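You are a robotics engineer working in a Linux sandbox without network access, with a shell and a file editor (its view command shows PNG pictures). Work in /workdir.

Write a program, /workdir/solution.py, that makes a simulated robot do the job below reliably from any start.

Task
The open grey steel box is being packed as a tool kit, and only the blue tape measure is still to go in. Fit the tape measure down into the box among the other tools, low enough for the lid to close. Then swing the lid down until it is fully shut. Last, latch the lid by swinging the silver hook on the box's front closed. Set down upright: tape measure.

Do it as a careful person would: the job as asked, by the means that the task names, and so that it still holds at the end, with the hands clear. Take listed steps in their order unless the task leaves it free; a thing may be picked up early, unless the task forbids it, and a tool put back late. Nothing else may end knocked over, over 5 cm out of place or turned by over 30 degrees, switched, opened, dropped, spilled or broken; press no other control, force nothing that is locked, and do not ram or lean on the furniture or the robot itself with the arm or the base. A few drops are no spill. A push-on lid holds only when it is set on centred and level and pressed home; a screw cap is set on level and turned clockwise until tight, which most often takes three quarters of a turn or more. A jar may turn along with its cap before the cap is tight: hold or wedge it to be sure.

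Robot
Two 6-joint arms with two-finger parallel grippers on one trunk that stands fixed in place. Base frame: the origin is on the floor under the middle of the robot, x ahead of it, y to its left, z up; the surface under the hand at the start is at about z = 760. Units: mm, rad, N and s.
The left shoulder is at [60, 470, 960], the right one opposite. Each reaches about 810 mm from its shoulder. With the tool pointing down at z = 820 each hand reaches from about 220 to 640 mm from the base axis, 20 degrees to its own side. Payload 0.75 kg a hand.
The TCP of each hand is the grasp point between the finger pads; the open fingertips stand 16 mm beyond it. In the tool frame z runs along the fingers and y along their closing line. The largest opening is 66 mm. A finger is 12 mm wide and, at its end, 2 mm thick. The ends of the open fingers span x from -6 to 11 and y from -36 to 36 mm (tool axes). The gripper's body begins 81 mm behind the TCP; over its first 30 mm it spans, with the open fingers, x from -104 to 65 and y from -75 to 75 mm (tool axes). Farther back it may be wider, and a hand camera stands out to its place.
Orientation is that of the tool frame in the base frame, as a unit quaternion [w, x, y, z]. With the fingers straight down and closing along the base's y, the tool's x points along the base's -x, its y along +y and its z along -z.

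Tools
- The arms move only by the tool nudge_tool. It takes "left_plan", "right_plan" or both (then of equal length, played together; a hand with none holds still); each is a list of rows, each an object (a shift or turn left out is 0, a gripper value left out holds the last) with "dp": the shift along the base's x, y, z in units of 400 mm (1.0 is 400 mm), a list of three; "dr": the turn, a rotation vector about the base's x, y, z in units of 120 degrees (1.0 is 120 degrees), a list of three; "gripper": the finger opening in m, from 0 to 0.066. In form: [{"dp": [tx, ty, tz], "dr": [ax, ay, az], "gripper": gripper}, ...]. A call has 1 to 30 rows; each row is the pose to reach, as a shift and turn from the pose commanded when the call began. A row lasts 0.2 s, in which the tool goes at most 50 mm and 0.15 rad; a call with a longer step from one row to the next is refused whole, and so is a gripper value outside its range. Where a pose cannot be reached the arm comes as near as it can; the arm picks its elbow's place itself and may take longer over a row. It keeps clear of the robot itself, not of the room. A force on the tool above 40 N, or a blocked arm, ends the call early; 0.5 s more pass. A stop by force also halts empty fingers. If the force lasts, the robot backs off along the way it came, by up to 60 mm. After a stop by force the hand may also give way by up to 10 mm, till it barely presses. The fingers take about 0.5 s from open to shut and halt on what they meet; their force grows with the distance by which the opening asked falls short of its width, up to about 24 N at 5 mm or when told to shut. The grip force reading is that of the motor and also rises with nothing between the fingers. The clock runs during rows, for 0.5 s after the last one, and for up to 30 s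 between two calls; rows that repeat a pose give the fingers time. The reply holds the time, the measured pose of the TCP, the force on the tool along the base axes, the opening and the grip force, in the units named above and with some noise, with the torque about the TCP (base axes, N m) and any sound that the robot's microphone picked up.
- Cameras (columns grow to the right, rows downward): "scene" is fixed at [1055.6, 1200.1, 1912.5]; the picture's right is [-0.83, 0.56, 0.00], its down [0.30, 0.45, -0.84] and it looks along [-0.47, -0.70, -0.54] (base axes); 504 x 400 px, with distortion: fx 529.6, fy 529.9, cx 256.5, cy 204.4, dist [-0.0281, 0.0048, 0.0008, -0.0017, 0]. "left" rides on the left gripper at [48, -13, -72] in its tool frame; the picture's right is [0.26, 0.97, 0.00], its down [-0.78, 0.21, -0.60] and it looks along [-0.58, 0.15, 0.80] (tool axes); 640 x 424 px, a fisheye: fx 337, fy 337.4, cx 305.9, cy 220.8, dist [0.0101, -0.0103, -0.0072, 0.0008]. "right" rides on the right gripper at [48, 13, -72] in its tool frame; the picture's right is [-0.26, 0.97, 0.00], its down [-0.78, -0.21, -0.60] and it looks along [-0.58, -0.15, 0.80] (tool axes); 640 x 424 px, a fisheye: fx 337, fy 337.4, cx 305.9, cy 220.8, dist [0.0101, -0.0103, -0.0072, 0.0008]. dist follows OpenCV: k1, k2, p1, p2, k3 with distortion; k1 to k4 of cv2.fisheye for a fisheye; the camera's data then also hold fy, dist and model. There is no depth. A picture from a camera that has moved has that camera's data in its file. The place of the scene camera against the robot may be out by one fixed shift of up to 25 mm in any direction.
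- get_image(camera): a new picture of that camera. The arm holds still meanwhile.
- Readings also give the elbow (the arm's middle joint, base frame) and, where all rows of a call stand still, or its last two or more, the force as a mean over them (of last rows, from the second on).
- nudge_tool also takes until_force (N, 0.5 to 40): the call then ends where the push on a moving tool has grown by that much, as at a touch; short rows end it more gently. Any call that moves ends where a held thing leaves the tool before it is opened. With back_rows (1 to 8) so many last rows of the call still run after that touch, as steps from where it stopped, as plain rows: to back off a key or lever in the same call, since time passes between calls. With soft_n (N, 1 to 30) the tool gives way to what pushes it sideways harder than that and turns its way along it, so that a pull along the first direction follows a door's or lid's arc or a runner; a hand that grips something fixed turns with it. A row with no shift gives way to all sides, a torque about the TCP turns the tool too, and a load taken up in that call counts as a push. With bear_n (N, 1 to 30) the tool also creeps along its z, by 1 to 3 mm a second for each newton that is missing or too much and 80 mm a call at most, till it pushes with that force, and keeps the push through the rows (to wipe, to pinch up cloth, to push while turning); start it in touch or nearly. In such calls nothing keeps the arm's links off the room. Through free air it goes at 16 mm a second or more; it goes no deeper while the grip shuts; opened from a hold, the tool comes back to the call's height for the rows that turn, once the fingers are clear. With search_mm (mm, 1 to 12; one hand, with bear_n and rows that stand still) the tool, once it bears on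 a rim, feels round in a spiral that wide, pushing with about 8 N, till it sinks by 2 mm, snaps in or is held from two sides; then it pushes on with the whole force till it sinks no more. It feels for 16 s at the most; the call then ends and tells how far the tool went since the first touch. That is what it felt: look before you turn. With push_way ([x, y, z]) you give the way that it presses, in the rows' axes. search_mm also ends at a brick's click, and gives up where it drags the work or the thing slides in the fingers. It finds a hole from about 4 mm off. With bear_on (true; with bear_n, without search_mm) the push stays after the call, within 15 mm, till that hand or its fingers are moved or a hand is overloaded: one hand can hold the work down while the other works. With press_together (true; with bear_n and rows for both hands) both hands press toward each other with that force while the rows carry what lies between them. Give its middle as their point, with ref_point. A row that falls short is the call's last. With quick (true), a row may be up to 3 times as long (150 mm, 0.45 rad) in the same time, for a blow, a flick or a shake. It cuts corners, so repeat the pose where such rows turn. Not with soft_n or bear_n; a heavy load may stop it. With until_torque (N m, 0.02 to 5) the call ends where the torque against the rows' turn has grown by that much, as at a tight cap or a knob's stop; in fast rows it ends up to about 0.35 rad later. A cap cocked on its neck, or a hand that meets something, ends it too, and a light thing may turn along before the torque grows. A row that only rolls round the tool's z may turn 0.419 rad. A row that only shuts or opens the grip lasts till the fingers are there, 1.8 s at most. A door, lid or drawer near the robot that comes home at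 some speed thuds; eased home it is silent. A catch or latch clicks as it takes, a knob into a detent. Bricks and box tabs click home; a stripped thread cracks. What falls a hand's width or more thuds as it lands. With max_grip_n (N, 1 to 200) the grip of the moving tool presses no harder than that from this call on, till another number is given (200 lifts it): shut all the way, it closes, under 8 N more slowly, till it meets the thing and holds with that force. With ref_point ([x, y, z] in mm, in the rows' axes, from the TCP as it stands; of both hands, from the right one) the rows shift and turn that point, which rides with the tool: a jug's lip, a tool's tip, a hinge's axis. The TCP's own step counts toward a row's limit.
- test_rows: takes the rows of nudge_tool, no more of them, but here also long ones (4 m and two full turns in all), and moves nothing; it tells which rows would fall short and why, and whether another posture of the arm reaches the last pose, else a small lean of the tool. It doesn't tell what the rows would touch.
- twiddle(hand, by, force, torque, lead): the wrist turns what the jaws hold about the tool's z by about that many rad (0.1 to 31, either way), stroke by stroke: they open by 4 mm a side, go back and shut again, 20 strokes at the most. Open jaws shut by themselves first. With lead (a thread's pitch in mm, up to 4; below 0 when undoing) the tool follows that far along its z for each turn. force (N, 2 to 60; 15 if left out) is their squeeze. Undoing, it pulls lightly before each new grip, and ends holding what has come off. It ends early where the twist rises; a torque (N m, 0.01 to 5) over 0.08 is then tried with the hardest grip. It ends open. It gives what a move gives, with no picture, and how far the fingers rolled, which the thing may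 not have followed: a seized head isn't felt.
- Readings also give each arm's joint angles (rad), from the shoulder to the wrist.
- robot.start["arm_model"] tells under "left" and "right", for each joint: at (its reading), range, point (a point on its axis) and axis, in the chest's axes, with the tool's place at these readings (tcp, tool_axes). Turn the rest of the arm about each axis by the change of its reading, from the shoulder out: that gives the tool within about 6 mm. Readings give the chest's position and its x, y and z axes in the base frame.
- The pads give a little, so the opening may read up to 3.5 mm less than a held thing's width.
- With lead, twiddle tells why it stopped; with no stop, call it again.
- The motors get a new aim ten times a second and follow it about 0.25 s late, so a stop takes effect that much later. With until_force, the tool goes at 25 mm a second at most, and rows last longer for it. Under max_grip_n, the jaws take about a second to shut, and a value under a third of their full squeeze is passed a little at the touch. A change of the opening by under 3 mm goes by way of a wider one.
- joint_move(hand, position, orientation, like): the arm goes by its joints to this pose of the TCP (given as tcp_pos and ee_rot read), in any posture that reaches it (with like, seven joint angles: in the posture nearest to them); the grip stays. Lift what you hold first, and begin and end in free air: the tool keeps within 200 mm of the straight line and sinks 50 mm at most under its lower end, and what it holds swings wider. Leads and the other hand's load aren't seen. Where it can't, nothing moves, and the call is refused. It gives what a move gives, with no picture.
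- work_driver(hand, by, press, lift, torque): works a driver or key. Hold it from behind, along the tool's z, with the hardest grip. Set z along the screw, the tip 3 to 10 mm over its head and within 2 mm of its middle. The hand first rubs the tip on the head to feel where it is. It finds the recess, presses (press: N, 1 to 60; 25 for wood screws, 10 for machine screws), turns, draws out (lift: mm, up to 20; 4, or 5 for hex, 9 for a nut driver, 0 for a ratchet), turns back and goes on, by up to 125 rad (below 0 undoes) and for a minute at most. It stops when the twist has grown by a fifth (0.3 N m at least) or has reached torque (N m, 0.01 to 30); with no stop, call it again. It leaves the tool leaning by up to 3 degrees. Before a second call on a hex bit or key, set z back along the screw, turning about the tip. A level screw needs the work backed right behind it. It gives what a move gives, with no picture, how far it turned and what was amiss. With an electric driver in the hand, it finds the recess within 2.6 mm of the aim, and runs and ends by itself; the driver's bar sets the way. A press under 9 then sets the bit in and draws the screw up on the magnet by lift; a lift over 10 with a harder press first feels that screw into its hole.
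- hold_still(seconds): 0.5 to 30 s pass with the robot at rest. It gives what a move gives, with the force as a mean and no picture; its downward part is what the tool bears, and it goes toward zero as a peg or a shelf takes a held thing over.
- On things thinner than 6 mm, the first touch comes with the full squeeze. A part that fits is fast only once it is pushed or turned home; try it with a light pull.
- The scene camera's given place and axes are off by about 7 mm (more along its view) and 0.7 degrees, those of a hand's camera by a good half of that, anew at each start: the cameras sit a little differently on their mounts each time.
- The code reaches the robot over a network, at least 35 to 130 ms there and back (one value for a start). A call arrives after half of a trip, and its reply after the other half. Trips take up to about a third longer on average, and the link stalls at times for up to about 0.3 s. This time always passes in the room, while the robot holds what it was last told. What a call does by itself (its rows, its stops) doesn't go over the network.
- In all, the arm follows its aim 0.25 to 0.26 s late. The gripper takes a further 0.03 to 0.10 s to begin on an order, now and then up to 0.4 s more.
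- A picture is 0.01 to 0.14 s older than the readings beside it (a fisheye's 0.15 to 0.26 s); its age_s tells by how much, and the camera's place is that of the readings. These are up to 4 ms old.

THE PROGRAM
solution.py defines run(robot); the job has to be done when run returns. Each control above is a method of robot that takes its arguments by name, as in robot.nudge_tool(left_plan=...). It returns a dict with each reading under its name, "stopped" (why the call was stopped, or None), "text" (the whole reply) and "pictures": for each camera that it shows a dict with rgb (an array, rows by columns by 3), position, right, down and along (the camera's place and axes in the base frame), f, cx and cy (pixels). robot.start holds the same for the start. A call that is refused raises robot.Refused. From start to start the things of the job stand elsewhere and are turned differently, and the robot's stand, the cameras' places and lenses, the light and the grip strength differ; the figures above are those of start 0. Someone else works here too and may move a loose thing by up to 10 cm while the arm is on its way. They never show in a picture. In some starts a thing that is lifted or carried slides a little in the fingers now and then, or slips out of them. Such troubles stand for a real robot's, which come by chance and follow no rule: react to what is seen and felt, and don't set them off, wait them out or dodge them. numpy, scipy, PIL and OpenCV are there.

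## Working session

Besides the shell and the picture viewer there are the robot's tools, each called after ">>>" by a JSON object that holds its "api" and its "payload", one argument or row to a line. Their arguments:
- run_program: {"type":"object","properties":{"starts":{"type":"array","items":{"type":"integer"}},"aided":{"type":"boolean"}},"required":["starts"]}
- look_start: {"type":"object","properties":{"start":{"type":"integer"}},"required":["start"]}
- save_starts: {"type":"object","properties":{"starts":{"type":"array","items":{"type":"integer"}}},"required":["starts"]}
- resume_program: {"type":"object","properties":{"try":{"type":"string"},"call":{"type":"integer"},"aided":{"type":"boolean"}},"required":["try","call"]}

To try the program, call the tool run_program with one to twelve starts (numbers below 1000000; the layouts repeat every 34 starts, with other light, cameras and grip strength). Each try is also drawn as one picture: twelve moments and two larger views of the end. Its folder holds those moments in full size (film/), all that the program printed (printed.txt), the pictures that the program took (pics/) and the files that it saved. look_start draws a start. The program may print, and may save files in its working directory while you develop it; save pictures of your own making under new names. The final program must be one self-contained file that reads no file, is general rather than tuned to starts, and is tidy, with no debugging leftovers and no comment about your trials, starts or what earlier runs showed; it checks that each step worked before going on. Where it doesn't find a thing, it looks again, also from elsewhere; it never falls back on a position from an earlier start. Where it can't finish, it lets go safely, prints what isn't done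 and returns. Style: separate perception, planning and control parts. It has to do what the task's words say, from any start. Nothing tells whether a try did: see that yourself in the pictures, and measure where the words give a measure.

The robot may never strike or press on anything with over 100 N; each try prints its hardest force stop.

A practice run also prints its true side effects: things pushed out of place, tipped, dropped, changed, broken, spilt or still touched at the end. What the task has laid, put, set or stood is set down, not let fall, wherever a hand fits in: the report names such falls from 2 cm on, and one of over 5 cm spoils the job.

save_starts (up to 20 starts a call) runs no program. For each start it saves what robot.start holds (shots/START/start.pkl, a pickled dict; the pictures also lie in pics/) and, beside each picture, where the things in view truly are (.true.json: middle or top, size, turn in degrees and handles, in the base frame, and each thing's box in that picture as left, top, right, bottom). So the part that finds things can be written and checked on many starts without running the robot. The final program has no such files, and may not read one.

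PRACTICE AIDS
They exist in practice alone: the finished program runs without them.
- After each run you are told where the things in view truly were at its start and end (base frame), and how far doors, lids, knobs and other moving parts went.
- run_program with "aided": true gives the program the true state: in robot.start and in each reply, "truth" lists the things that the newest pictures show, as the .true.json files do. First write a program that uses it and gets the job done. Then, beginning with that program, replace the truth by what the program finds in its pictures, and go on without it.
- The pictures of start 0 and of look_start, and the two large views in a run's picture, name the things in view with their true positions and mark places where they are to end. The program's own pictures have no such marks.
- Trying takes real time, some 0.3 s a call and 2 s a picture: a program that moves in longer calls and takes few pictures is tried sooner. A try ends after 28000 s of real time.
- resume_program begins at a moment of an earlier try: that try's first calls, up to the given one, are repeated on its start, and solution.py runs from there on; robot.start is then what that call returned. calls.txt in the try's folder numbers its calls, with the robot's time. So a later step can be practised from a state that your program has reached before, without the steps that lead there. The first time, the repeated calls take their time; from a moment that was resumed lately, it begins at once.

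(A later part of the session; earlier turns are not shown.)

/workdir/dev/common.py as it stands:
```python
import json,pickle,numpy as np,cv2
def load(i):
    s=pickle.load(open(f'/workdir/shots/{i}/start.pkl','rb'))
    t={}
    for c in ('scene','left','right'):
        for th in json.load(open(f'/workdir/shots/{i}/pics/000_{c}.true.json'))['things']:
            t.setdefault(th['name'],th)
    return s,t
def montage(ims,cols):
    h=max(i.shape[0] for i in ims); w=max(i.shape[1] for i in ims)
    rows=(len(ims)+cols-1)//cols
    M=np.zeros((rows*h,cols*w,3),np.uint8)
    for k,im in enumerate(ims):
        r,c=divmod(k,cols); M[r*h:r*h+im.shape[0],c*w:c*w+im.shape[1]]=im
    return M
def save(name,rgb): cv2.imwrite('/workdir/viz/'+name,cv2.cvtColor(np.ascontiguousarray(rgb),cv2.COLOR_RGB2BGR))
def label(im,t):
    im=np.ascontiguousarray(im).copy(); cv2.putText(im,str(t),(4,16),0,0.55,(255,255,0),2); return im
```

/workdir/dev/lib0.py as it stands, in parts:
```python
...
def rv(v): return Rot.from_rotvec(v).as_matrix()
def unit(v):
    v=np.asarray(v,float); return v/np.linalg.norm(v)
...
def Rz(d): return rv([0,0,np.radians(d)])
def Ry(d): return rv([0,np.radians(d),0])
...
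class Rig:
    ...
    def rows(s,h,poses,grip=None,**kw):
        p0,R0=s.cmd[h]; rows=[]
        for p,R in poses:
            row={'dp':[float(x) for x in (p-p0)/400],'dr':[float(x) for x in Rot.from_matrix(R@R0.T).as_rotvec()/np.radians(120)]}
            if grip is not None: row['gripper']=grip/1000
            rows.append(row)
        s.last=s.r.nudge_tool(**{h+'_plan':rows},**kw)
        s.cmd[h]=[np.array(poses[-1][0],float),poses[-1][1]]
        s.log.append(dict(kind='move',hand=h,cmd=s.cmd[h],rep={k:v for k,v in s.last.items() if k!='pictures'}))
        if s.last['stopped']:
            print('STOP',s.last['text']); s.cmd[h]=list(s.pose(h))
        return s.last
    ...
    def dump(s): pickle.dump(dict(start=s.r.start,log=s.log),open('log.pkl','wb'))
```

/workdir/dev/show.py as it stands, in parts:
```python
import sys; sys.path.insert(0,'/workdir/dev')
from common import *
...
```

View /workdir/viz/a.png

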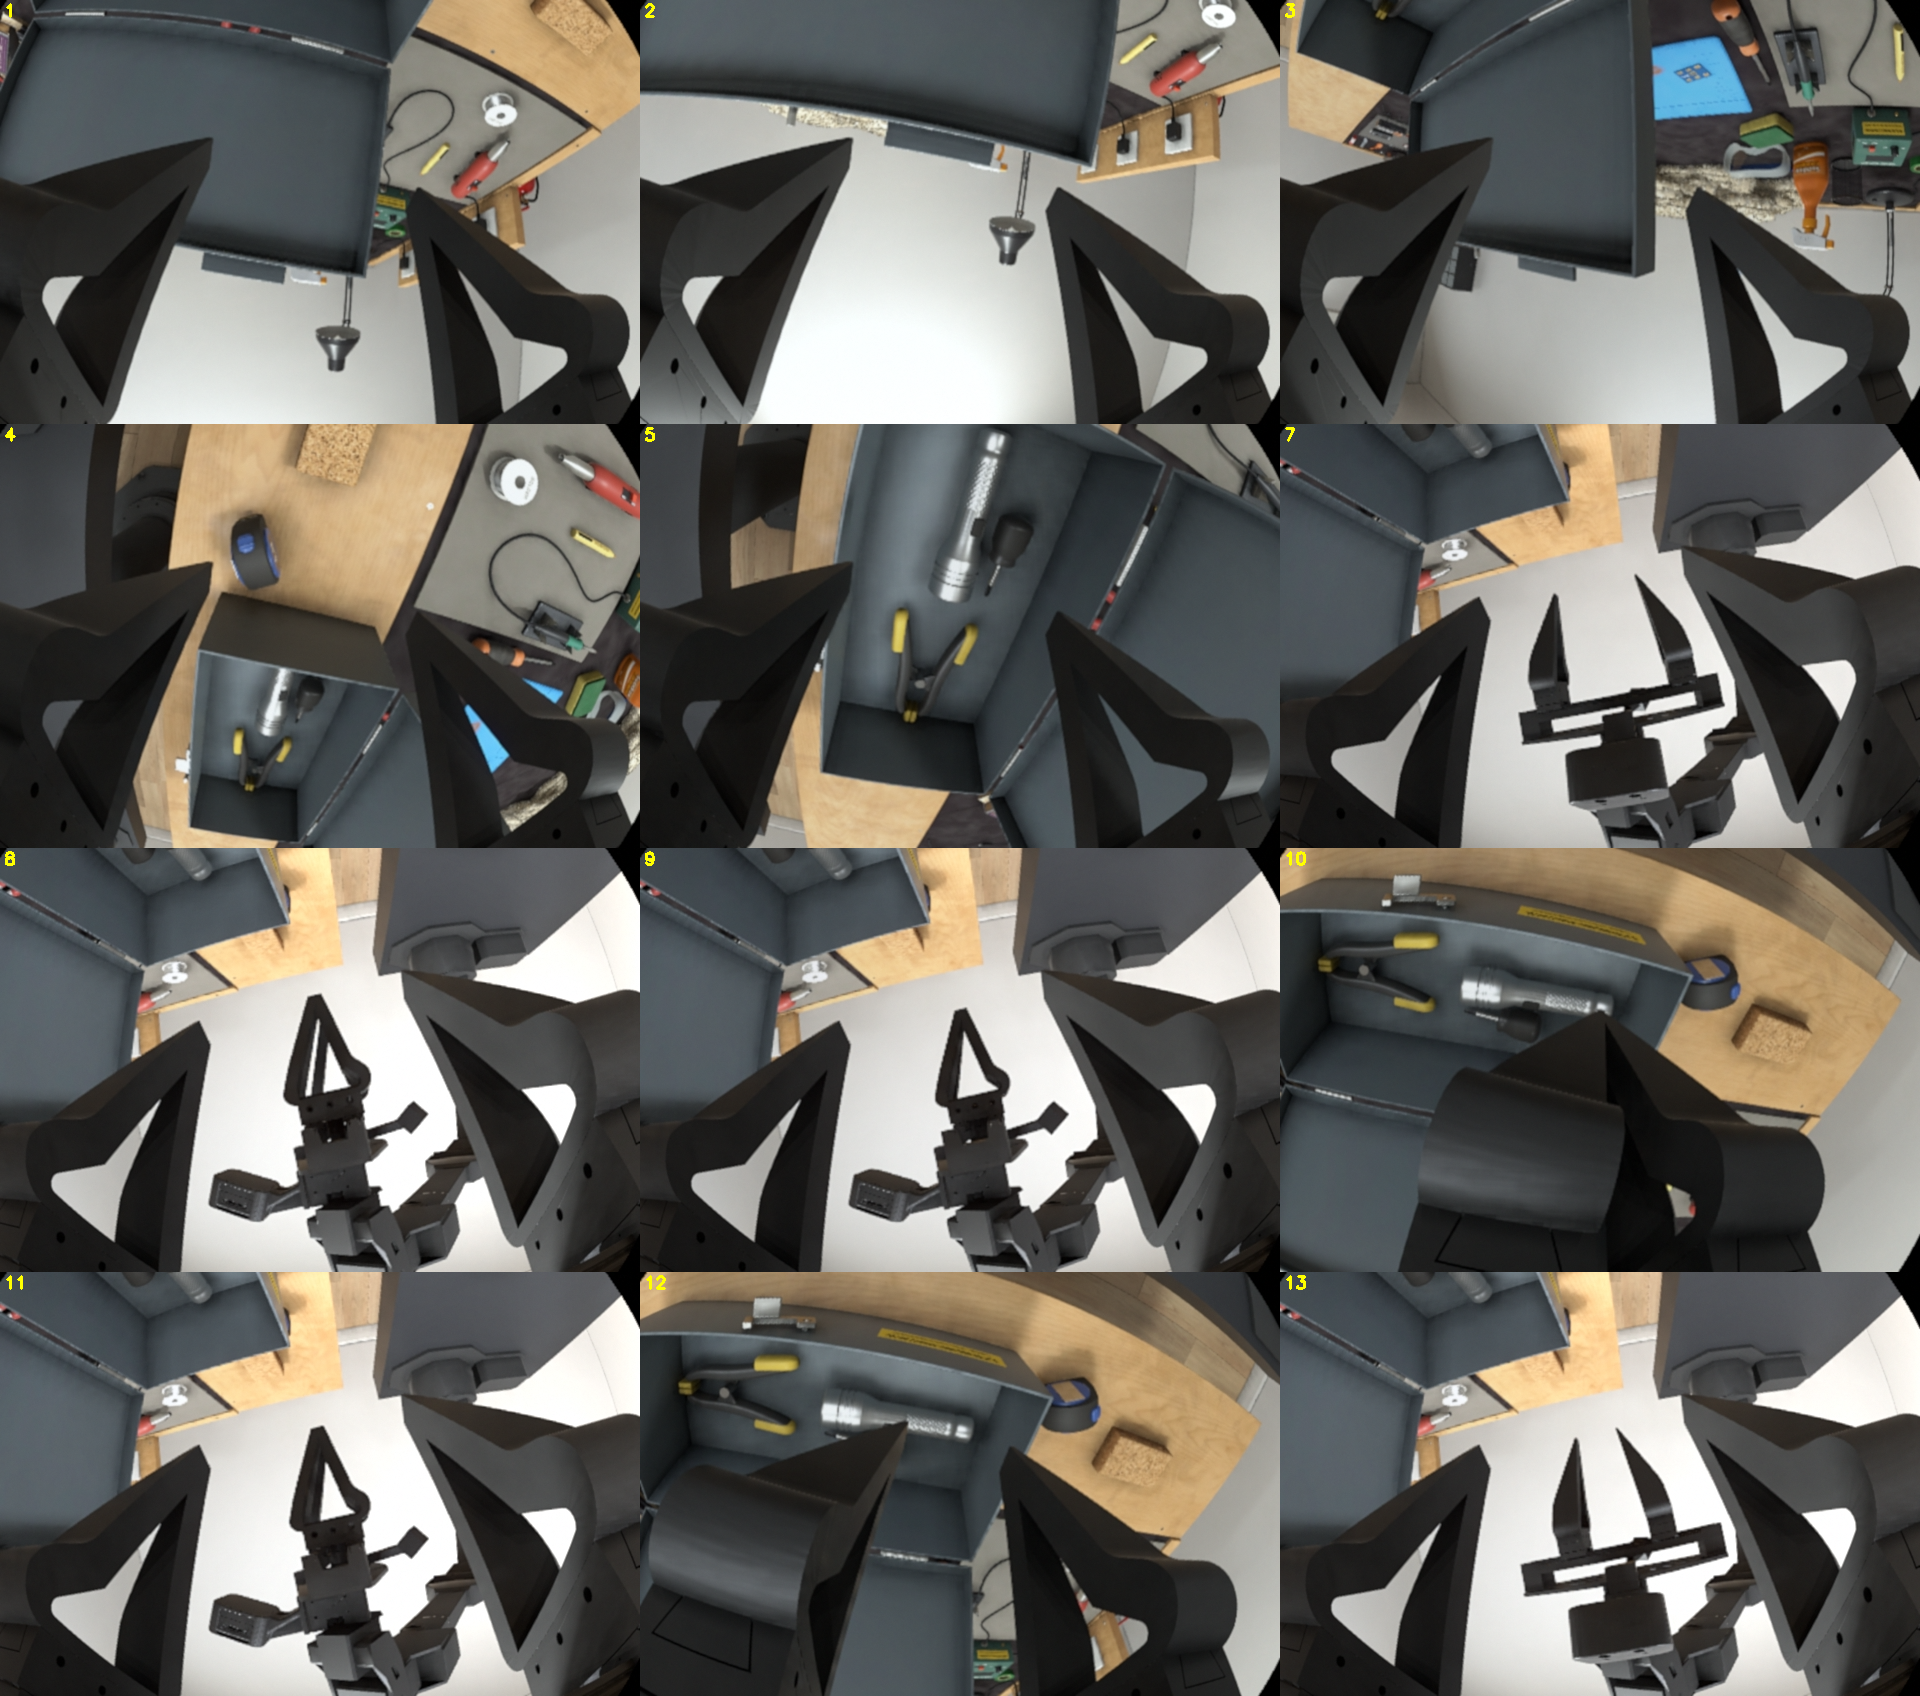

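```bash
cd /workdir; cat > dev/geo0.py <<'E'
import sys; sys.path.insert(0,'/workdir/dev')
from common import *
from lib0 import *
from scipy.optimize import least_squares
def campose(p):
    R=np.column_stack([p['right'],p['down'],p['along']]); U,_,V=np.linalg.svd(R); return np.array(p['position'],float),U@V
def proj(p,X,pose=None):
    c,R=pose or campose(p); Y=(np.asarray(X,float)-c)@R; d=p['dist']
    if p['model']=='fisheye':
        r=np.hypot(Y[...,0],Y[...,1])+1e-9; t=np.arctan2(r,Y[...,2]); t2=t*t
        s=t*(1+t2*(d[0]+t2*(d[1]+t2*(d[2]+t2*d[3]))))/r
        return np.stack([p['f']*s*Y[...,0]+p['cx'],p['fy']*s*Y[...,1]+p['cy']],-1)
    x=Y[...,0]/Y[...,2]; y=Y[...,1]/Y[...,2]; r2=x*x+y*y; k=1+r2*(d[0]+r2*(d[1]+r2*d[4]))
    return np.stack([p['f']*(x*k+2*d[2]*x*y+d[3]*(r2+2*x*x))+p['cx'],p['fy']*(y*k+d[2]*(r2+2*y*y)+2*d[3]*x*y)+p['cy']],-1)
def pics(run):
    L=pickle.load(open(f'/workdir/runs/{run}/log.pkl','rb'))['log']
    return [e['rep']['pictures'][e['cam']] for e in L if e['kind']=='pic']
def crop(p,x0,y0,x1,y1,s,gamma=0.7,grid=10):
    im=p['rgb'] if isinstance(p,dict) else p
    im=(255*(im/255.)**gamma).astype(np.uint8)
    M=np.array([[s,0,-x0*s],[0,s,-y0*s]],float)
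    o=cv2.warpAffine(im,M,(int((x1-x0)*s),int((y1-y0)*s)),flags=cv2.INTER_CUBIC)
    if grid:
      for x in range((x0//grid+1)*grid,x1,grid):
        cv2.line(o,(int((x-x0)*s),0),(int((x-x0)*s),6),(255,0,0),1)
        if x%(2*grid)==0: cv2.putText(o,str(x),(int((x-x0)*s)-10,18),0,0.35,(255,0,0),1)
      for y in range((y0//grid+1)*grid,y1,grid):
        cv2.line(o,(0,int((y-y0)*s)),(6,int((y-y0)*s)),(255,0,0),1)
        if y%(2*grid)==0: cv2.putText(o,str(y),(8,int((y-y0)*s)+4),0,0.35,(255,0,0),1)
    return o
E
python3 -c "
import sys; sys.path.insert(0,'dev')
from geo0 import *
A=pics('004_start0'); B=pics('005_start0')
def edges(a=100,b=195,z0=760,z1=882):
    E=[]
    C=[(-a,-b),(-a,b),(a,b),(a,-b)]
    for i in range(4):
        p,q=C[i],C[(i+1)%4]
        E+=[((*p,z0),(*q,z0)),((*p,z1),(*q,z1)),((*p,z0),(*p,z1))]
    E=np.array(E,float)
    L=np.array([((*C[i],z),(*C[(i+1)%4],z)) for i in range(4) for z in (884,902)],float)
    piv=np.array([102,0,884.]); L=(L-piv)@Ry(105).T+piv
    return np.r_[E,L]+[420,0,0]
ims=[]
for p in (A[1],A[4],A[6],B[1],B[4],B[5]):
    im=p['rgb'].copy()
    for e in edges():
        uv=proj(p,np.linspace(e[0],e[1],30)); cv2.polylines(im,[np.int32(uv*16)],False,(255,0,0),1,cv2.LINE_AA,4)
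    ims.append(im)
save('a.png',montage(ims,3))
"
```

```text
(no output)
```

View /workdir/viz/a.png

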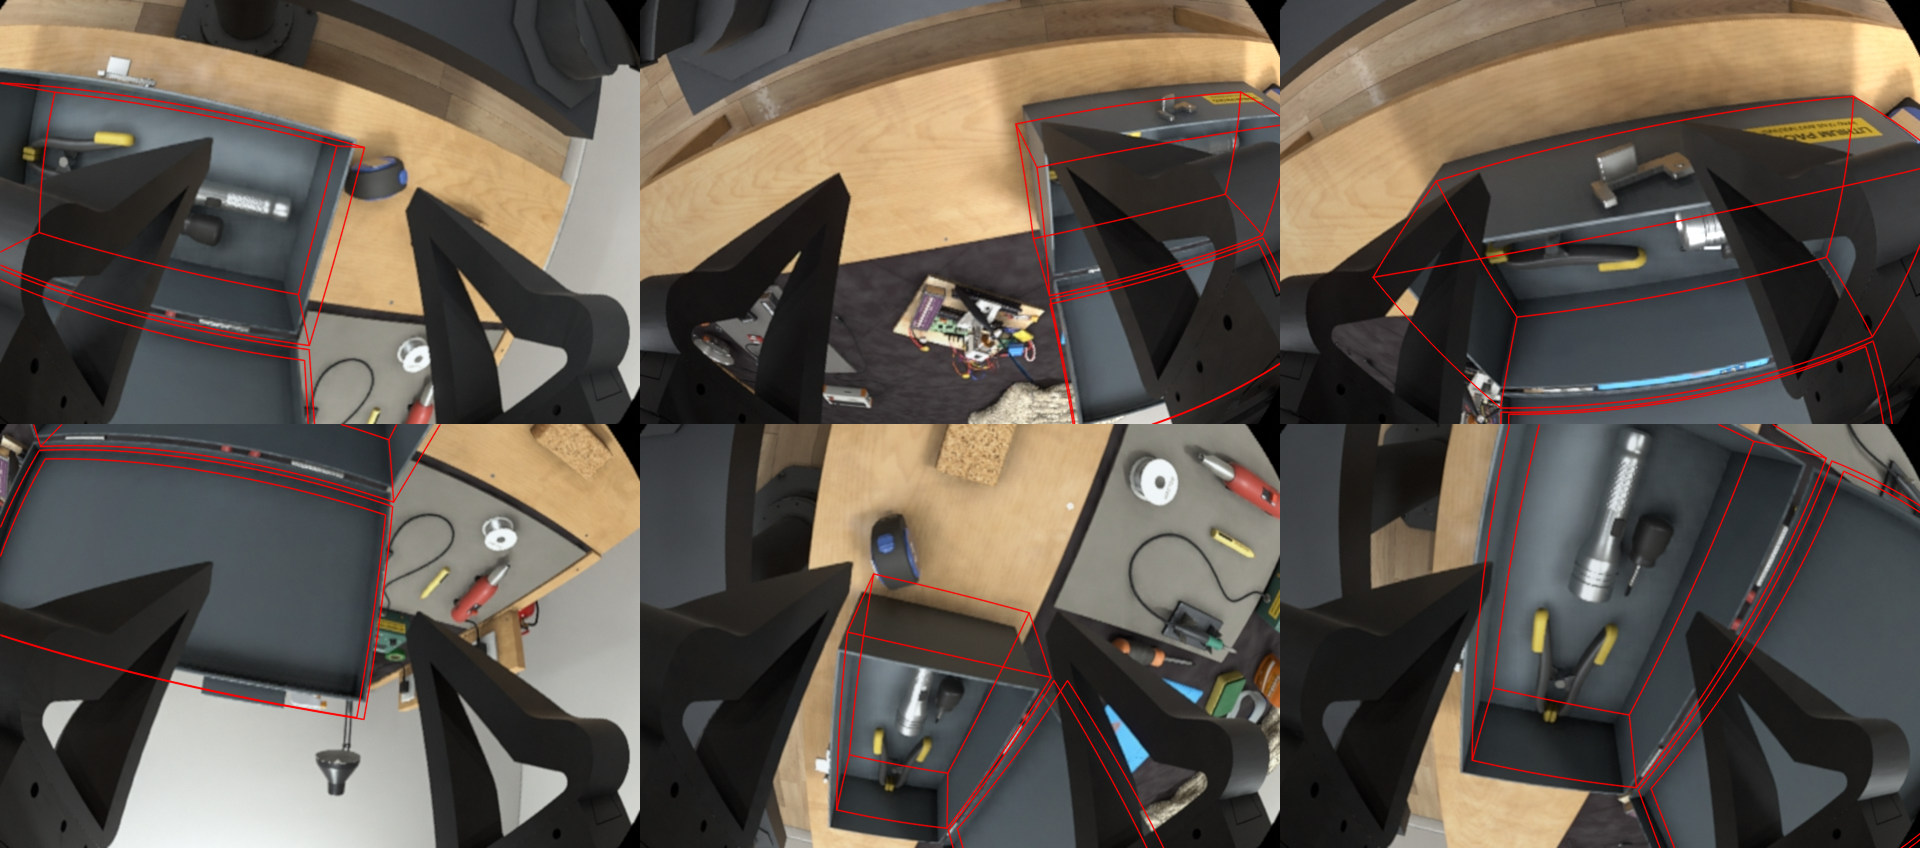

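```bash
cd /workdir; python3 -c "
import sys; sys.path.insert(0,'dev')
from geo0 import *
A=pics('004_start0'); B=pics('005_start0')
ims=[crop(A[8],250,125,420,245,3.7),crop(A[2],55,0,170,80,5.5),crop(B[10],80,10,195,90,5.5),crop(B[2],130,85,470,185,1.85),crop(B[3],230,200,390,300,4),crop(B[5],440,10,600,120,4)]
save('a.png',montage(ims,3))
"
```

```text
(no output)
```

View /workdir/viz/a.png

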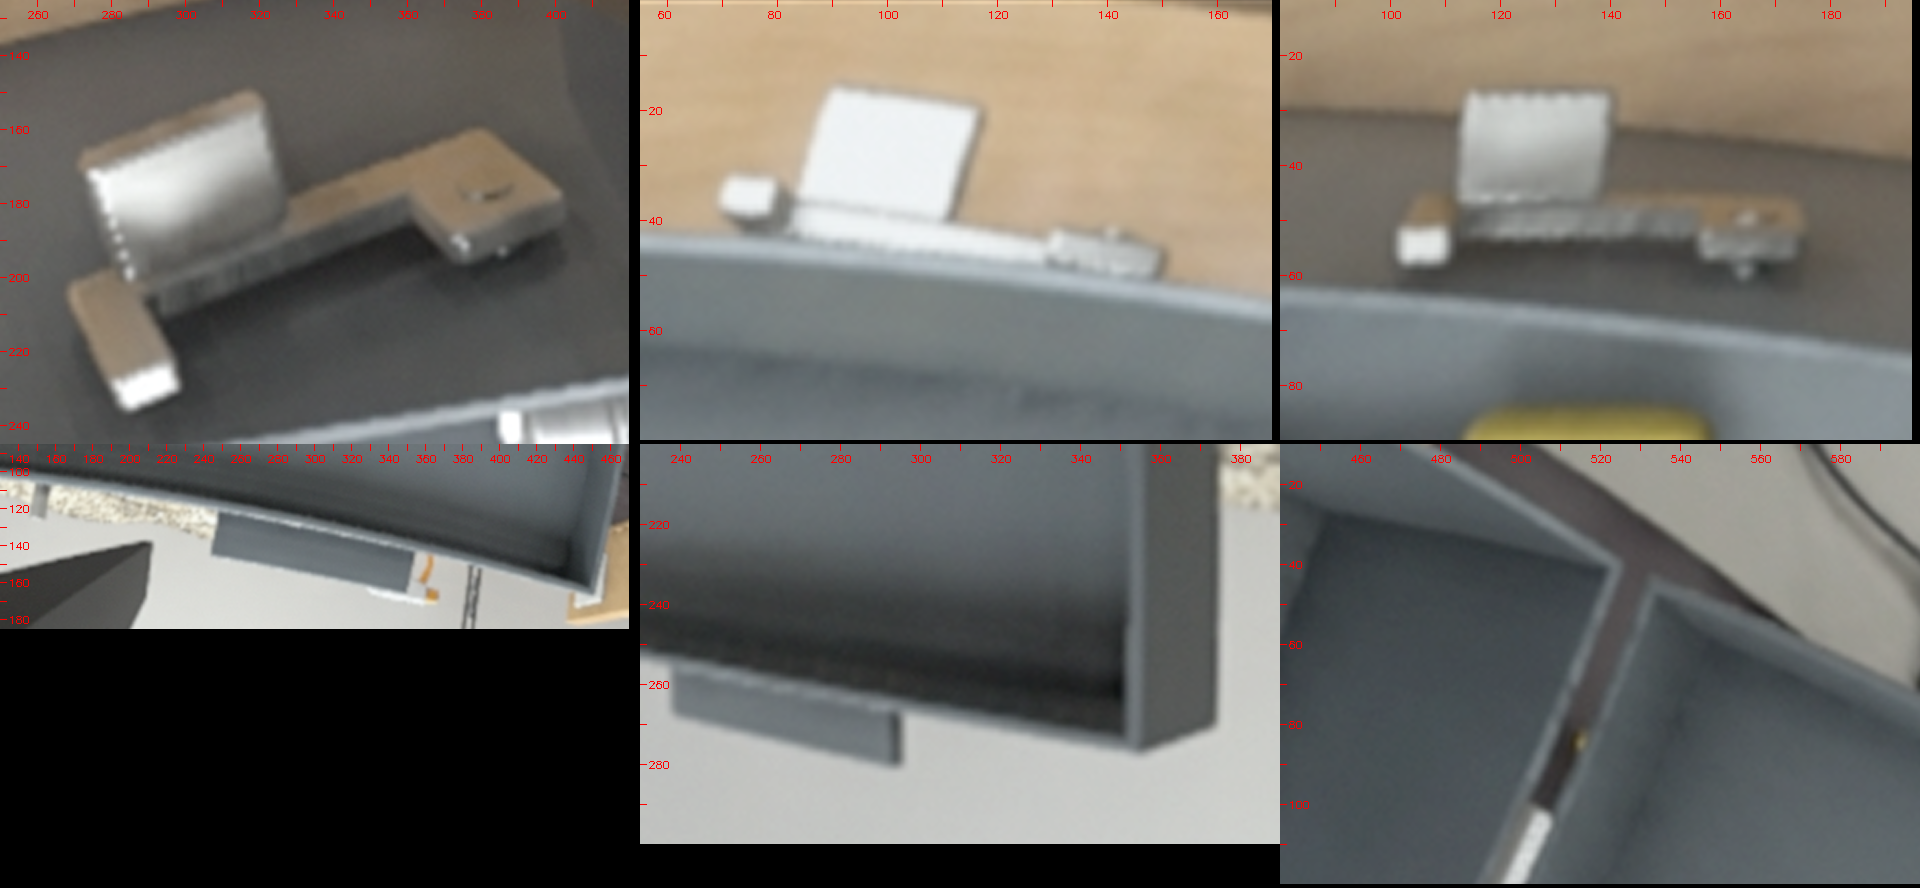

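```bash
cd /workdir; cat > dev/edge0.py <<'E'
import sys; sys.path.insert(0,'/workdir/dev')
from geo0 import *
def T_(R=np.eye(3),p=(0,0,0)):
    T=np.eye(4); T[:3,:3]=R; T[:3,3]=p; return T
def inv(T): return T_(T[:3,:3].T,-T[:3,:3].T@T[:3,3])
def app(T,X): return np.asarray(X,float)@T[:3,:3].T+T[:3,3]
def nudge(T,d): return T_(rv(d[3:])@T[:3,:3],T[:3,3]+d[:3])
def diff(A,B): return np.r_[A[:3,3]-B[:3,3],Rot.from_matrix(A[:3,:3]@B[:3,:3].T).as_rotvec()]
class View:
    def __init__(s,p):
        s.p=p; s.rgb=p['rgb']; c,R=campose(p); s.T=T_(R,c); s.h,s.w=s.rgb.shape[:2]
        im=cv2.GaussianBlur(np.log(s.rgb.astype(np.float32)+25),(0,0),0.8)
        s.gx=cv2.Sobel(im,cv2.CV_32F,1,0,scale=1/8); s.gy=cv2.Sobel(im,cv2.CV_32F,0,1,scale=1/8)
        s.free=np.ones((s.h,s.w),bool); s._maps={}
    def px(s,T,X): return proj(s.p,X,(T[:3,3],T[:3,:3]))
    def inside(s,uv,m=3):
        ok=(uv[:,0]>m)&(uv[:,0]<s.w-1-m)&(uv[:,1]>m)&(uv[:,1]<s.h-1-m)
        i=np.int32(uv[ok]+.5); ok[ok]=s.free[i[:,1],i[:,0]]; return ok
    def strength(s,gx,gy,nx,ny):
        g=np.sqrt(((gx*nx+gy*ny)**2).mean(-1)); t=np.sqrt(((gy*nx-gx*ny)**2).mean(-1))
        return np.maximum(g-1.0*t,0)
    def maps(s,blur):
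        if blur not in s._maps:
            out=[]
            for a in np.arange(12)*np.pi/12:
                e=s.strength(s.gx,s.gy,np.float32(np.cos(a)),np.float32(np.sin(a)))
                k=np.zeros((7,7),np.float32); cv2.line(k,(int(round(3+3*np.sin(a))),int(round(3-3*np.cos(a)))),(int(round(3-3*np.sin(a))),int(round(3+3*np.cos(a)))),1); 
                e=cv2.filter2D(e*e/(e*e+0.02**2),-1,k/k.sum())
                e=cv2.dilate(e,cv2.getStructuringElement(cv2.MORPH_ELLIPSE,(2*blur+1,2*blur+1)))
                e=cv2.GaussianBlur(e,(0,0),blur*0.6)
                e=e-cv2.blur(e,(41,41))*0.7
                out.append(np.pad(e*s.free,1))
            s._maps[blur]=np.array(out,np.float32)
        return s._maps[blur]
    def search(s,uv,n,R):
        o=np.arange(-R-1,R+1.01,0.5,dtype=np.float32); t=np.c_[-n[:,1],n[:,0]]
        gx=gy=0
        for k in (-1.5,0,1.5):
            q=(uv[:,None]+o[None,:,None]*n[:,None]+k*t[:,None]).astype(np.float32)
            gx=gx+cv2.remap(s.gx,q,None,cv2.INTER_LINEAR)/3; gy=gy+cv2.remap(s.gy,q,None,cv2.INTER_LINEAR)/3
        e=s.strength(gx,gy,n[:,0,None,None],n[:,1,None,None])
        m=e[:,1:-1]; pk=(m>=e[:,:-2])&(m>e[:,2:]); sat=m*m/(m*m+0.012**2)
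        sc=pk*sat*np.exp(-0.5*(o[1:-1]/(0.6*R))**2); j=sc.argmax(1); r=np.arange(len(uv))
        a,b,c=e[r,j],e[r,j+1],e[r,j+2]
        off=o[j+1]+0.25*np.clip((a-c)/np.minimum(a-2*b+c,-1e-9),-1,1)
        return off,(sat*pk)[r,j]
def hidden(eye,X,blocks):
    h=np.zeros(len(X),bool)
    for T,lo,hi in blocks:
        I=inv(T); o=app(I,X); d=app(I,eye)-o; L=np.linalg.norm(d,axis=1); d=d/L[:,None]; d[np.abs(d)<1e-9]=1e-9
        t1=(np.array(lo)+.15-o)/d; t2=(np.array(hi)-.15-o)/d
        a=np.minimum(t1,t2).max(1); b=np.maximum(t1,t2).min(1)
        h|=(b>a)&(b>0.3)&(a<L)
    return h
class Model:
    def __init__(s,segs,blocks,step=8,counts=None):
        s.segs=np.array(segs,float); s.blocks=blocks; X=[];D=[];I=[]
        s.counts=counts or [max(2,int(np.linalg.norm(b-a)/step)) for a,b in s.segs]
        for k,((a,b),n) in enumerate(zip(s.segs,s.counts)):
            X.append(a+np.outer((np.arange(n)+.5)/n,b-a)); D.append(np.tile(unit(b-a),(n,1))); I+=[k]*n
        s.X=np.vstack(X); s.D=np.vstack(D); s.I=np.array(I)
    def seen(s,v,T,clip=True):
        uv=v.px(T,s.X); t=v.px(T,s.X+s.D)-uv; L=np.linalg.norm(t,axis=1); n=np.c_[-t[:,1],t[:,0]]/L[:,None]
        Y=app(inv(T),s.X); ok=~hidden(T[:3,3],s.X,s.blocks)&(Y[:,2]>0.3*np.linalg.norm(Y,axis=1))
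        if clip: ok&=v.inside(uv)
        return np.flatnonzero(ok),uv[ok],n[ok]
def jac(v,T,X):
    uv=v.px(T,X); e=np.array([.1]*3+[1e-3]*3)
    return np.stack([(v.px(nudge(T,np.eye(6)[k]*e[k]),X)-uv)/e[k] for k in range(6)],-1)
def refine(v,M,T,T0,sig,ranges=(6,4,3,2,2,1.5)):
    for R in ranges:
        i,uv,n=M.seen(v,T)
        if len(i)<10: return T,0,0
        off,w=v.search(uv,n,R); J=np.einsum('na,nak->nk',n,jac(v,T,M.X[i])); d=np.zeros(6)
        for _ in range(4):
            W=w/(1+((off-J@d)/(0.35*R))**2)*0.1
            H=J.T@(J*W[:,None])+np.diag(1/sig**2); d=np.linalg.solve(H,J.T@(W*off)-diff(T,T0)/sig**2)
        T=nudge(T,d)
    g=w*np.exp(-0.5*((off-J@d)/0.9)**2)
    return T,g.sum(),len(i)
def fit(v,M,T0,sig,K=8,N=6000):
    rng=np.random.default_rng(0); i,uv,n=M.seen(v,T0,False)
    k=(uv[:,0]>-30)&(uv[:,0]<v.w+30)&(uv[:,1]>-30)&(uv[:,1]<v.h+30); i,uv,n=i[k],uv[k],n[k]
    J=jac(v,T0,M.X[i]).astype(np.float32); b=np.int32(np.round(np.arctan2(n[:,1],n[:,0])/np.pi*12))%12
    def score(D,blur):
        q=uv[None]+(D.astype(np.float32)@J.reshape(-1,6).T).reshape(len(D),-1,2)
        x=np.clip(q[...,0]+1.5,0,v.w+1).astype(np.int32); y=np.clip(q[...,1]+1.5,0,v.h+1).astype(np.int32)
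        return v.maps(blur)[b[None],y,x].sum(1)-0.5*((D/sig)**2).sum(1)
    D=rng.normal(size=(N,6))*sig*1.1; sc=score(D,4); top=D[np.argsort(-sc)[:40]]
    for blur,sp in ((4,.35),(4,.2),(2,.12),(2,.06)):
        C=top[:,None]+rng.normal(size=(len(top),60,6))*sig*sp; C[:,0]=top
        sc=score(C.reshape(-1,6),blur).reshape(len(top),-1); top=C[np.arange(len(top)),sc.argmax(1)]; sc=sc.max(1)
    res=[refine(v,M,nudge(T0,d),T0,sig) for d in top[np.argsort(-sc)[:K]]]
    return max(res,key=lambda r:r[1]-0.5*((diff(r[0],T0)/sig)**2).sum())
DIM=dict(a=100,b=195,h=120,t=2,fl=3,la=100,lb=195,l0=122,l1=144,lt=2,ty0=60,ty1=130,tx=118,tz0=139,tz1=143,by0=60,by1=160,bz0=55,bz1=85)
def rect(a,b,z): 
    C=[(-a,-b,z),(-a,b,z),(a,b,z),(a,-b,z)]; return [(C[i],C[(i+1)%4]) for i in range(4)]
def posts(a,b,z0,z1): return [((x,y,z0),(x,y,z1)) for x in(-a,a) for y in(-b,b)]
def tray(T,a,b,t,z0,z1):
    return [(T,(-a,-b,z0),(-a+t,b,z1)),(T,(a-t,-b,z0),(a,b,z1)),(T,(-a,-b,z0),(a,-b+t,z1)),(T,(-a,b-t,z0),(a,b,z1))]
def boxmodel(d,ang=105,counts=None):
    a,b,h,t=d['a'],d['b'],d['h'],d['t']; I=np.eye(4)
    S=rect(a,b,0)+rect(a,b,h)+rect(a-t,b-t,h)+posts(a,b,0,h)+posts(a-t,b-t,d['fl'],h)+rect(a-t,b-t,d['fl'])
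    C=[(-a,d['by0'],d['bz0']),(-a,d['by1'],d['bz0']),(-a,d['by1'],d['bz1']),(-a,d['by0'],d['bz1'])]; S+=[(C[i],C[(i+1)%4]) for i in range(4)]
    B=tray(I,a,b,t,0,h)+[(I,(-a,-b,-5),(a,b,d['fl']))]
    piv=np.array([102,0,124.]); L=T_(Ry(ang),piv-Ry(ang)@piv); a,b,t=d['la'],d['lb'],d['lt']
    SL=rect(a,b,d['l0'])+rect(a-t,b-t,d['l0'])+rect(a,b,d['l1'])+posts(a,b,d['l0'],d['l1'])
    for z in (d['tz0'],d['tz1']):
        C=[(-a,d['ty0'],z),(-d['tx'],d['ty0'],z),(-d['tx'],d['ty1'],z),(-a,d['ty1'],z)]; SL+=[(C[i],C[i+1]) for i in range(3)]
    B+=tray(L,a,b,t,d['l0'],d['l1'])+[(L,(-a,-b,d['l1']-t),(a,b,d['l1'])),(L,(-d['tx'],d['ty0'],d['tz0']),(-a,d['ty1'],d['tz1']))]
    return Model(np.r_[np.array(S,float),app(L,SL)],B,counts=counts)
def draw(v,M,T,im=None,s=1):
    im=v.rgb.copy() if im is None else im
    if s!=1: im=cv2.warpAffine(im,np.array([[s,0,0],[0,s,0.]]),(int(v.w*s),int(v.h*s)),flags=cv2.INTER_CUBIC)
    i,uv,n=M.seen(v,T); 
    if len(i)==0: return im
    off,w=v.search(uv,n,2)
    for p,o,ww in zip(uv,off,w): cv2.circle(im,tuple(np.int32(p*s*16)),16,(0,255,0) if ww>.5 and abs(o)<1.2 else (255,0,0),-1,cv2.LINE_AA,4)
    return im
def roughmask(v,cam,width):
    # hull of each finger in the tool frame
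    sy=-13 if cam=='left' else 13; sg=1 if cam=='left' else -1
    R=np.column_stack([[.2575*sg,.9663,0],[-.7776,.2072*sg,-.5936],[-.5736,.1529*sg,.8047]]); T=T_(R,(48,sy,-72)); m=np.zeros((v.h,v.w),np.uint8)
    for s in(-1,1):
        P=np.array([(-8,0,18),(10,0,18),(-8,4,18),(10,4,18),(-18,0,-55),(-18,26,-50),(30,0,-45),(30,26,-45),(-18,0,-85),(-18,26,-85),(22,0,-85),(22,26,-85)],float)
        P[:,1]=s*(P[:,1]+width/2); Q=np.vstack([np.linspace(p,q,5) for p in P for q in P])
        cv2.fillConvexPoly(m,cv2.convexHull(np.int32(v.px(T,Q))),1)
    v.free=cv2.dilate(m,np.ones((15,15),np.uint8))==0
E
cat > dev/t1.py <<'E'
from edge0 import *
A=pics('004_start0'); B=pics('005_start0')
P=[(A[1],'left',66),(A[2],'left',66),(A[6],'right',66),(B[1],'left',66),(B[2],'left',66),(B[3],'left',66),(B[4],'left',66),(B[5],'left',66),(B[10],'left',0),(B[12],'left',32),(B[0],'left',66),(B[6],'left',66),(A[8],'right',66),(A[5],'left',66),(A[4],'right',66)]
Tb=T_(p=(420,0,760)); M=boxmodel(DIM); sig=np.r_[[6.]*3,[np.radians(2.5)]*3]; ims=[]; out=[]
for p,c,w in P:
    v=View(p); roughmask(v,c,w); T0=inv(Tb)@v.T; t=time.time(); T,s,n=fit(v,M,T0,sig); d=diff(T,T0)
    print(c,d[:3].round(1),np.degrees(d[3:]).round(1),round(s),n,round(time.time()-t,1)); ims.append(draw(v,M,T)); out.append((p,c,w,T))
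pickle.dump(out,open('/workdir/dev/fit1.pkl','wb'))
save('a.png',montage(ims[:9],3))
E
cd dev; python3 t1.py
```

```text
left [-1.6 -4.2  1.5] [ 2.8 -1.8  1.3] 212 361 1.9
left [-4.6 -6.7  1.3] [ 3.4 -2.3  0.4] 194 317 1.1
right [-5.5 -2.4  5.1] [-1.3 -2.4  1.4] 205 273 1.6
left [-0.9 -0.8  4.4] [ 0.8 -1.8  0.4] 190 348 1.1
left [0.5 0.1 3. ] [ 0.4 -1.9 -0. ] 77 151 0.9
left [-6.3 -3.6 -2.3] [ 3.1 -0.4 -0.8] 263 426 1.4
left [-5.   0.9  3. ] [ 3.4 -2.1  0.5] 376 553 1.7
left [-5.9  1.   0.2] [ 2.3 -3.3  0.7] 294 447 1.6
left [-3.9 -1.2 -4.9] [ 1.9 -3.1  0.5] 207 306 1.5
left [-4.5 -3.8 -3.7] [ 2.2 -3.2  0.6] 208 340 1.8
left [-2.4 -2.9 -2.3] [ 2.5 -2.3  1.2] 218 371 1.6
left [-6.3  0.4 -0.2] [ 2.1 -3.7  0.7] 320 456 1.6
right [-6.4  2.3  6.5] [-1.3 -2.3  1.7] 159 210 1.1
left [1.8 1.1 0.8] [ 2.4 -1.3  0.8] 87 127 1.1
right [ 1.4 -7.8  4.5] [-0.8 -2.5  0.3] 174 286 2.0
```

View /workdir/viz/a.png

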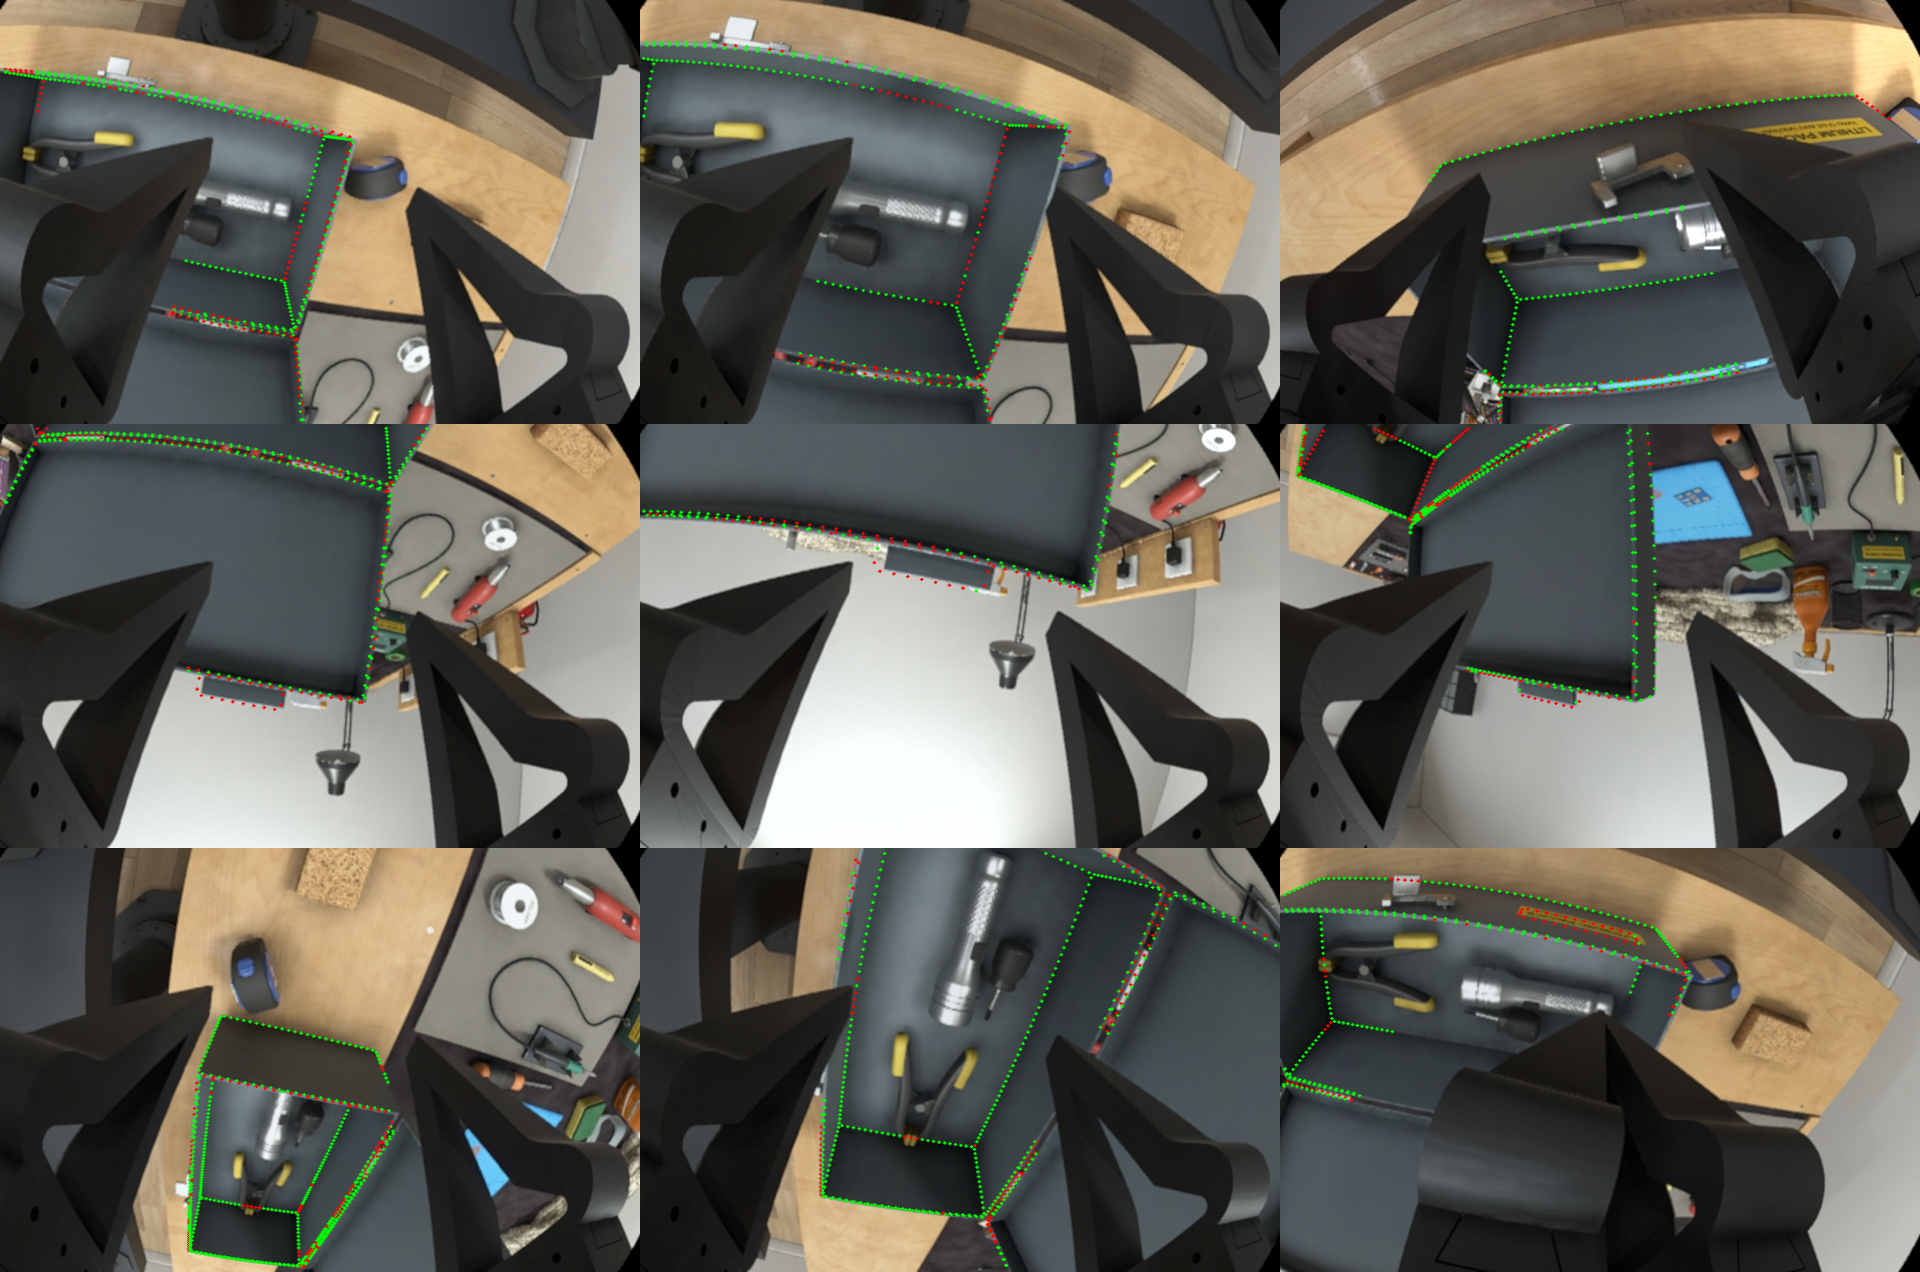

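```bash
cd /workdir/dev; cat > ba.py <<'E'
from edge0 import *
def bundle(items,build,d,free,ranges=(5,4,3,2,2,1.5,1.5),prior=None,verbose=True):
    """items: list of [view,T,T0,sig,arg]; build(d,arg,counts)"""
    d=dict(d); nf=len(free)
    for R in ranges:
        H=np.zeros((nf,nf)); g=np.zeros(nf); back=[]; cache={}; tot=0; cnt=0
        for it in items:
            v,T,T0,sig,arg=it
            if arg not in cache:
                M=build(d,arg,None); cache[arg]=(M,[(build({**d,k:d[k]+.05},arg,M.counts).X-M.X)/.05 for k in free])
            M,dX=cache[arg]; i,uv,n=M.seen(v,T)
            if len(i)<10: back.append(None); continue
            off,w=v.search(uv,n,R); J6=np.einsum('na,nak->nk',n,jac(v,T,M.X[i]))
            Jd=np.stack([-(J6[:,:3]*x[i]).sum(1) for x in dX],1)
            W=w/(1+(off/(.5*R))**2)*.2; tot+=(w*np.exp(-.5*(off/.9)**2)).sum(); cnt+=len(i)
            A=J6.T@(J6*W[:,None])+np.diag(1/sig**2); B=J6.T@(Jd*W[:,None]); a=J6.T@(W*off)-diff(T,T0)/sig**2
            Ai=np.linalg.inv(A); H+=Jd.T@(Jd*W[:,None])-B.T@Ai@B; g+=Jd.T@(W*off)-B.T@Ai@a; back.append((Ai,a,B))
        dd=np.linalg.solve(H+np.eye(nf)*.05,g)
        for k,x in zip(free,dd): d[k]+=x
        for it,b in zip(items,back):
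            if b: it[1]=nudge(it[1],b[0]@(b[1]-b[2]@dd))
    if verbose: print(round(tot/cnt,3),{k:(round(float(d[k]),1),round(float(s),1)) for k,s in zip(free,np.sqrt(np.diag(np.linalg.inv(H+np.eye(nf)*.05))))})
    return d
def boxT(t):
    b=t['safe box']; lid=t['battery box lid']; hk=t.get('battery box hook')
    return T_(Rz(b['yaw']+90),(b['top'][0],b['top'][1],760))
E
cat > t2.py <<'E'
from ba import *
Tb=T_(p=(420,0,760)); sig=np.r_[[6.]*3,[np.radians(2.5)]*3]; items=[]
for p,c,w,T in pickle.load(open('fit1.pkl','rb')):
    v=View(p); roughmask(v,c,w); items.append([v,T,inv(Tb)@v.T,sig,105])
M=boxmodel(DIM); s2=np.r_[[12.]*3,[np.radians(.7)]*3]
for i in range(1,34,2):
    s,t=load(i); v=View(s['pictures']['scene']); T0=inv(boxT(t))@v.T; T,sc,n=fit(v,M,T0,s2,K=4,N=2000); v._maps={}; d=diff(T,T0)
    print(i,d[:3].round(1),np.degrees(d[3:]).round(1),round(sc),n); items.append([v,T,T0,s2,105])
d=bundle(items,boxmodel,DIM,list(DIM),ranges=(6,6,5,4,3,3,2,2,2,1.5,1.5))
d=bundle(items,boxmodel,d,list(DIM),ranges=(2,2,1.5,1.5,1.5))
for it in items[:15]:
    e=diff(it[1],it[2]); print(e[:3].round(1),np.degrees(e[3:]).round(1))
M=boxmodel(d)
save('a.png',montage([draw(items[k][0],M,items[k][1],s=1.5) for k in (4,5,7,8)],2))
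E
python3 t2.py
```

```text
1 [-15.1  -5.2 -16.5] [ 0.   0.3 -0.2] 598 879
3 [ 9.1 -1.7  1.3] [ 0.2 -0.5 -0.3] 440 604
5 [-8.4 13.5 -5.7] [0.5 0.3 0.1] 659 891
7 [ 3.5  4.2 -6.3] [ 0.2 -0.7  0.1] 603 863
9 [ -2.2   1.2 -20.4] [-0.7  0.7  0.3] 615 890
11 [ -6.8 -10.3  -2.4] [-0.1  0.5  0.2] 519 888
13 [ 2.7 -2.2 -8.7] [-0.  -0.7  0.1] 584 890
15 [ 2.8  3.8 -8.1] [ 0.2 -0.6 -0.1] 578 892
17 [-6.9  4.1 -2.2] [ 0.3 -1.1 -0.5] 571 815
19 [-12.8  -6.4   1.1] [-0.3 -0.9 -0.7] 657 920
21 [ 4.1 -3.5 -5.2] [ 0.2 -0.4 -0.8] 635 888
23 [-7.5 -3.2 -3.6] [-0.2 -0.6  0.2] 597 860
25 [-7.1  9.3  2.6] [-0.  -0.2  0.2] 658 894
27 [-13.1  14.  -14.5] [-0.2 -0.7 -0.2] 602 858
29 [ 1.3  4.3 -5.5] [0.4 0.1 0. ] 488 886
31 [  7.8   1.6 -17. ] [-0.5 -0.   0.4] 623 894
33 [ -1.   -8.  -13.5] [ 0.3 -0.1 -0.4] 613 855
0.766 {'a': (98.5, 0.2), 'b': (194.0, 0.4), 'h': (121.2, 0.3), 't': (0.2, 0.1), 'fl': (2.8, 0.5), 'la': (98.9, 0.2), 'lb': (193.4, 0.4), 'l0': (125.7, 0.3), 'l1': (149.0, 0.4), 'lt': (0.1, 0.1), 'ty0': (61.3, 0.9), 'ty1': (130.9, 0.7), 'tx': (117.0, 0.4), 'tz0': (142.7, 0.7), 'tz1': (143.5, 0.7), 'by0': (55.0, 0.9), 'by1': (167.0, 0.9), 'bz0': (47.2, 0.9), 'bz1': (81.9, 0.8)}
0.763 {'a': (98.5, 0.2), 'b': (194.0, 0.4), 'h': (121.1, 0.3), 't': (0.2, 0.1), 'fl': (2.6, 0.5), 'la': (98.9, 0.2), 'lb': (193.4, 0.4), 'l0': (125.7, 0.3), 'l1': (149.0, 0.4), 'lt': (0.1, 0.1), 'ty0': (61.4, 0.9), 'ty1': (131.1, 0.7), 'tx': (117.1, 0.4), 'tz0': (143.2, 0.7), 'tz1': (143.6, 0.7), 'by0': (55.0, 0.9), 'by1': (166.9, 0.9), 'bz0': (47.2, 0.9), 'bz1': (81.8, 0.9)}
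[-5.3 -9.9  0.4] [ 3.8 -2.3  1.3]
[-5.3 -8.6  3.8] [ 3.9 -2.4  0.4]
[-2.5 -2.   7.5] [-1.4 -1.9  1.3]
[-2.  -6.5  2.1] [ 1.6 -2.5  1. ]
[-2.6 -0.6  0.7] [ 0.7 -2.9 -1.2]
[-5.3 -4.5 -2.1] [ 3.1 -0.3 -0.5]
[-4.4  0.6  7.4] [ 3.6 -2.1  0.4]
[-3.5  2.2  1.7] [ 2.2 -3.   0.6]
[-1.3 -4.2 -3.4] [ 2.2 -2.8  0.5]
[-1.9 -5.2 -2.9] [ 2.3 -3.   0.6]
[-1.8 -1.7 -1.7] [ 2.5 -2.4  1.1]
[-3.5  2.   0.8] [ 2.  -3.5  0.7]
[-4.4  3.9  8.8] [-1.1 -1.9  1.8]
[-0.3 -2.   0.5] [ 2.8 -1.9  0.8]
[ 4.7 -9.9  7.3] [-0.5 -2.2  0.4]
```

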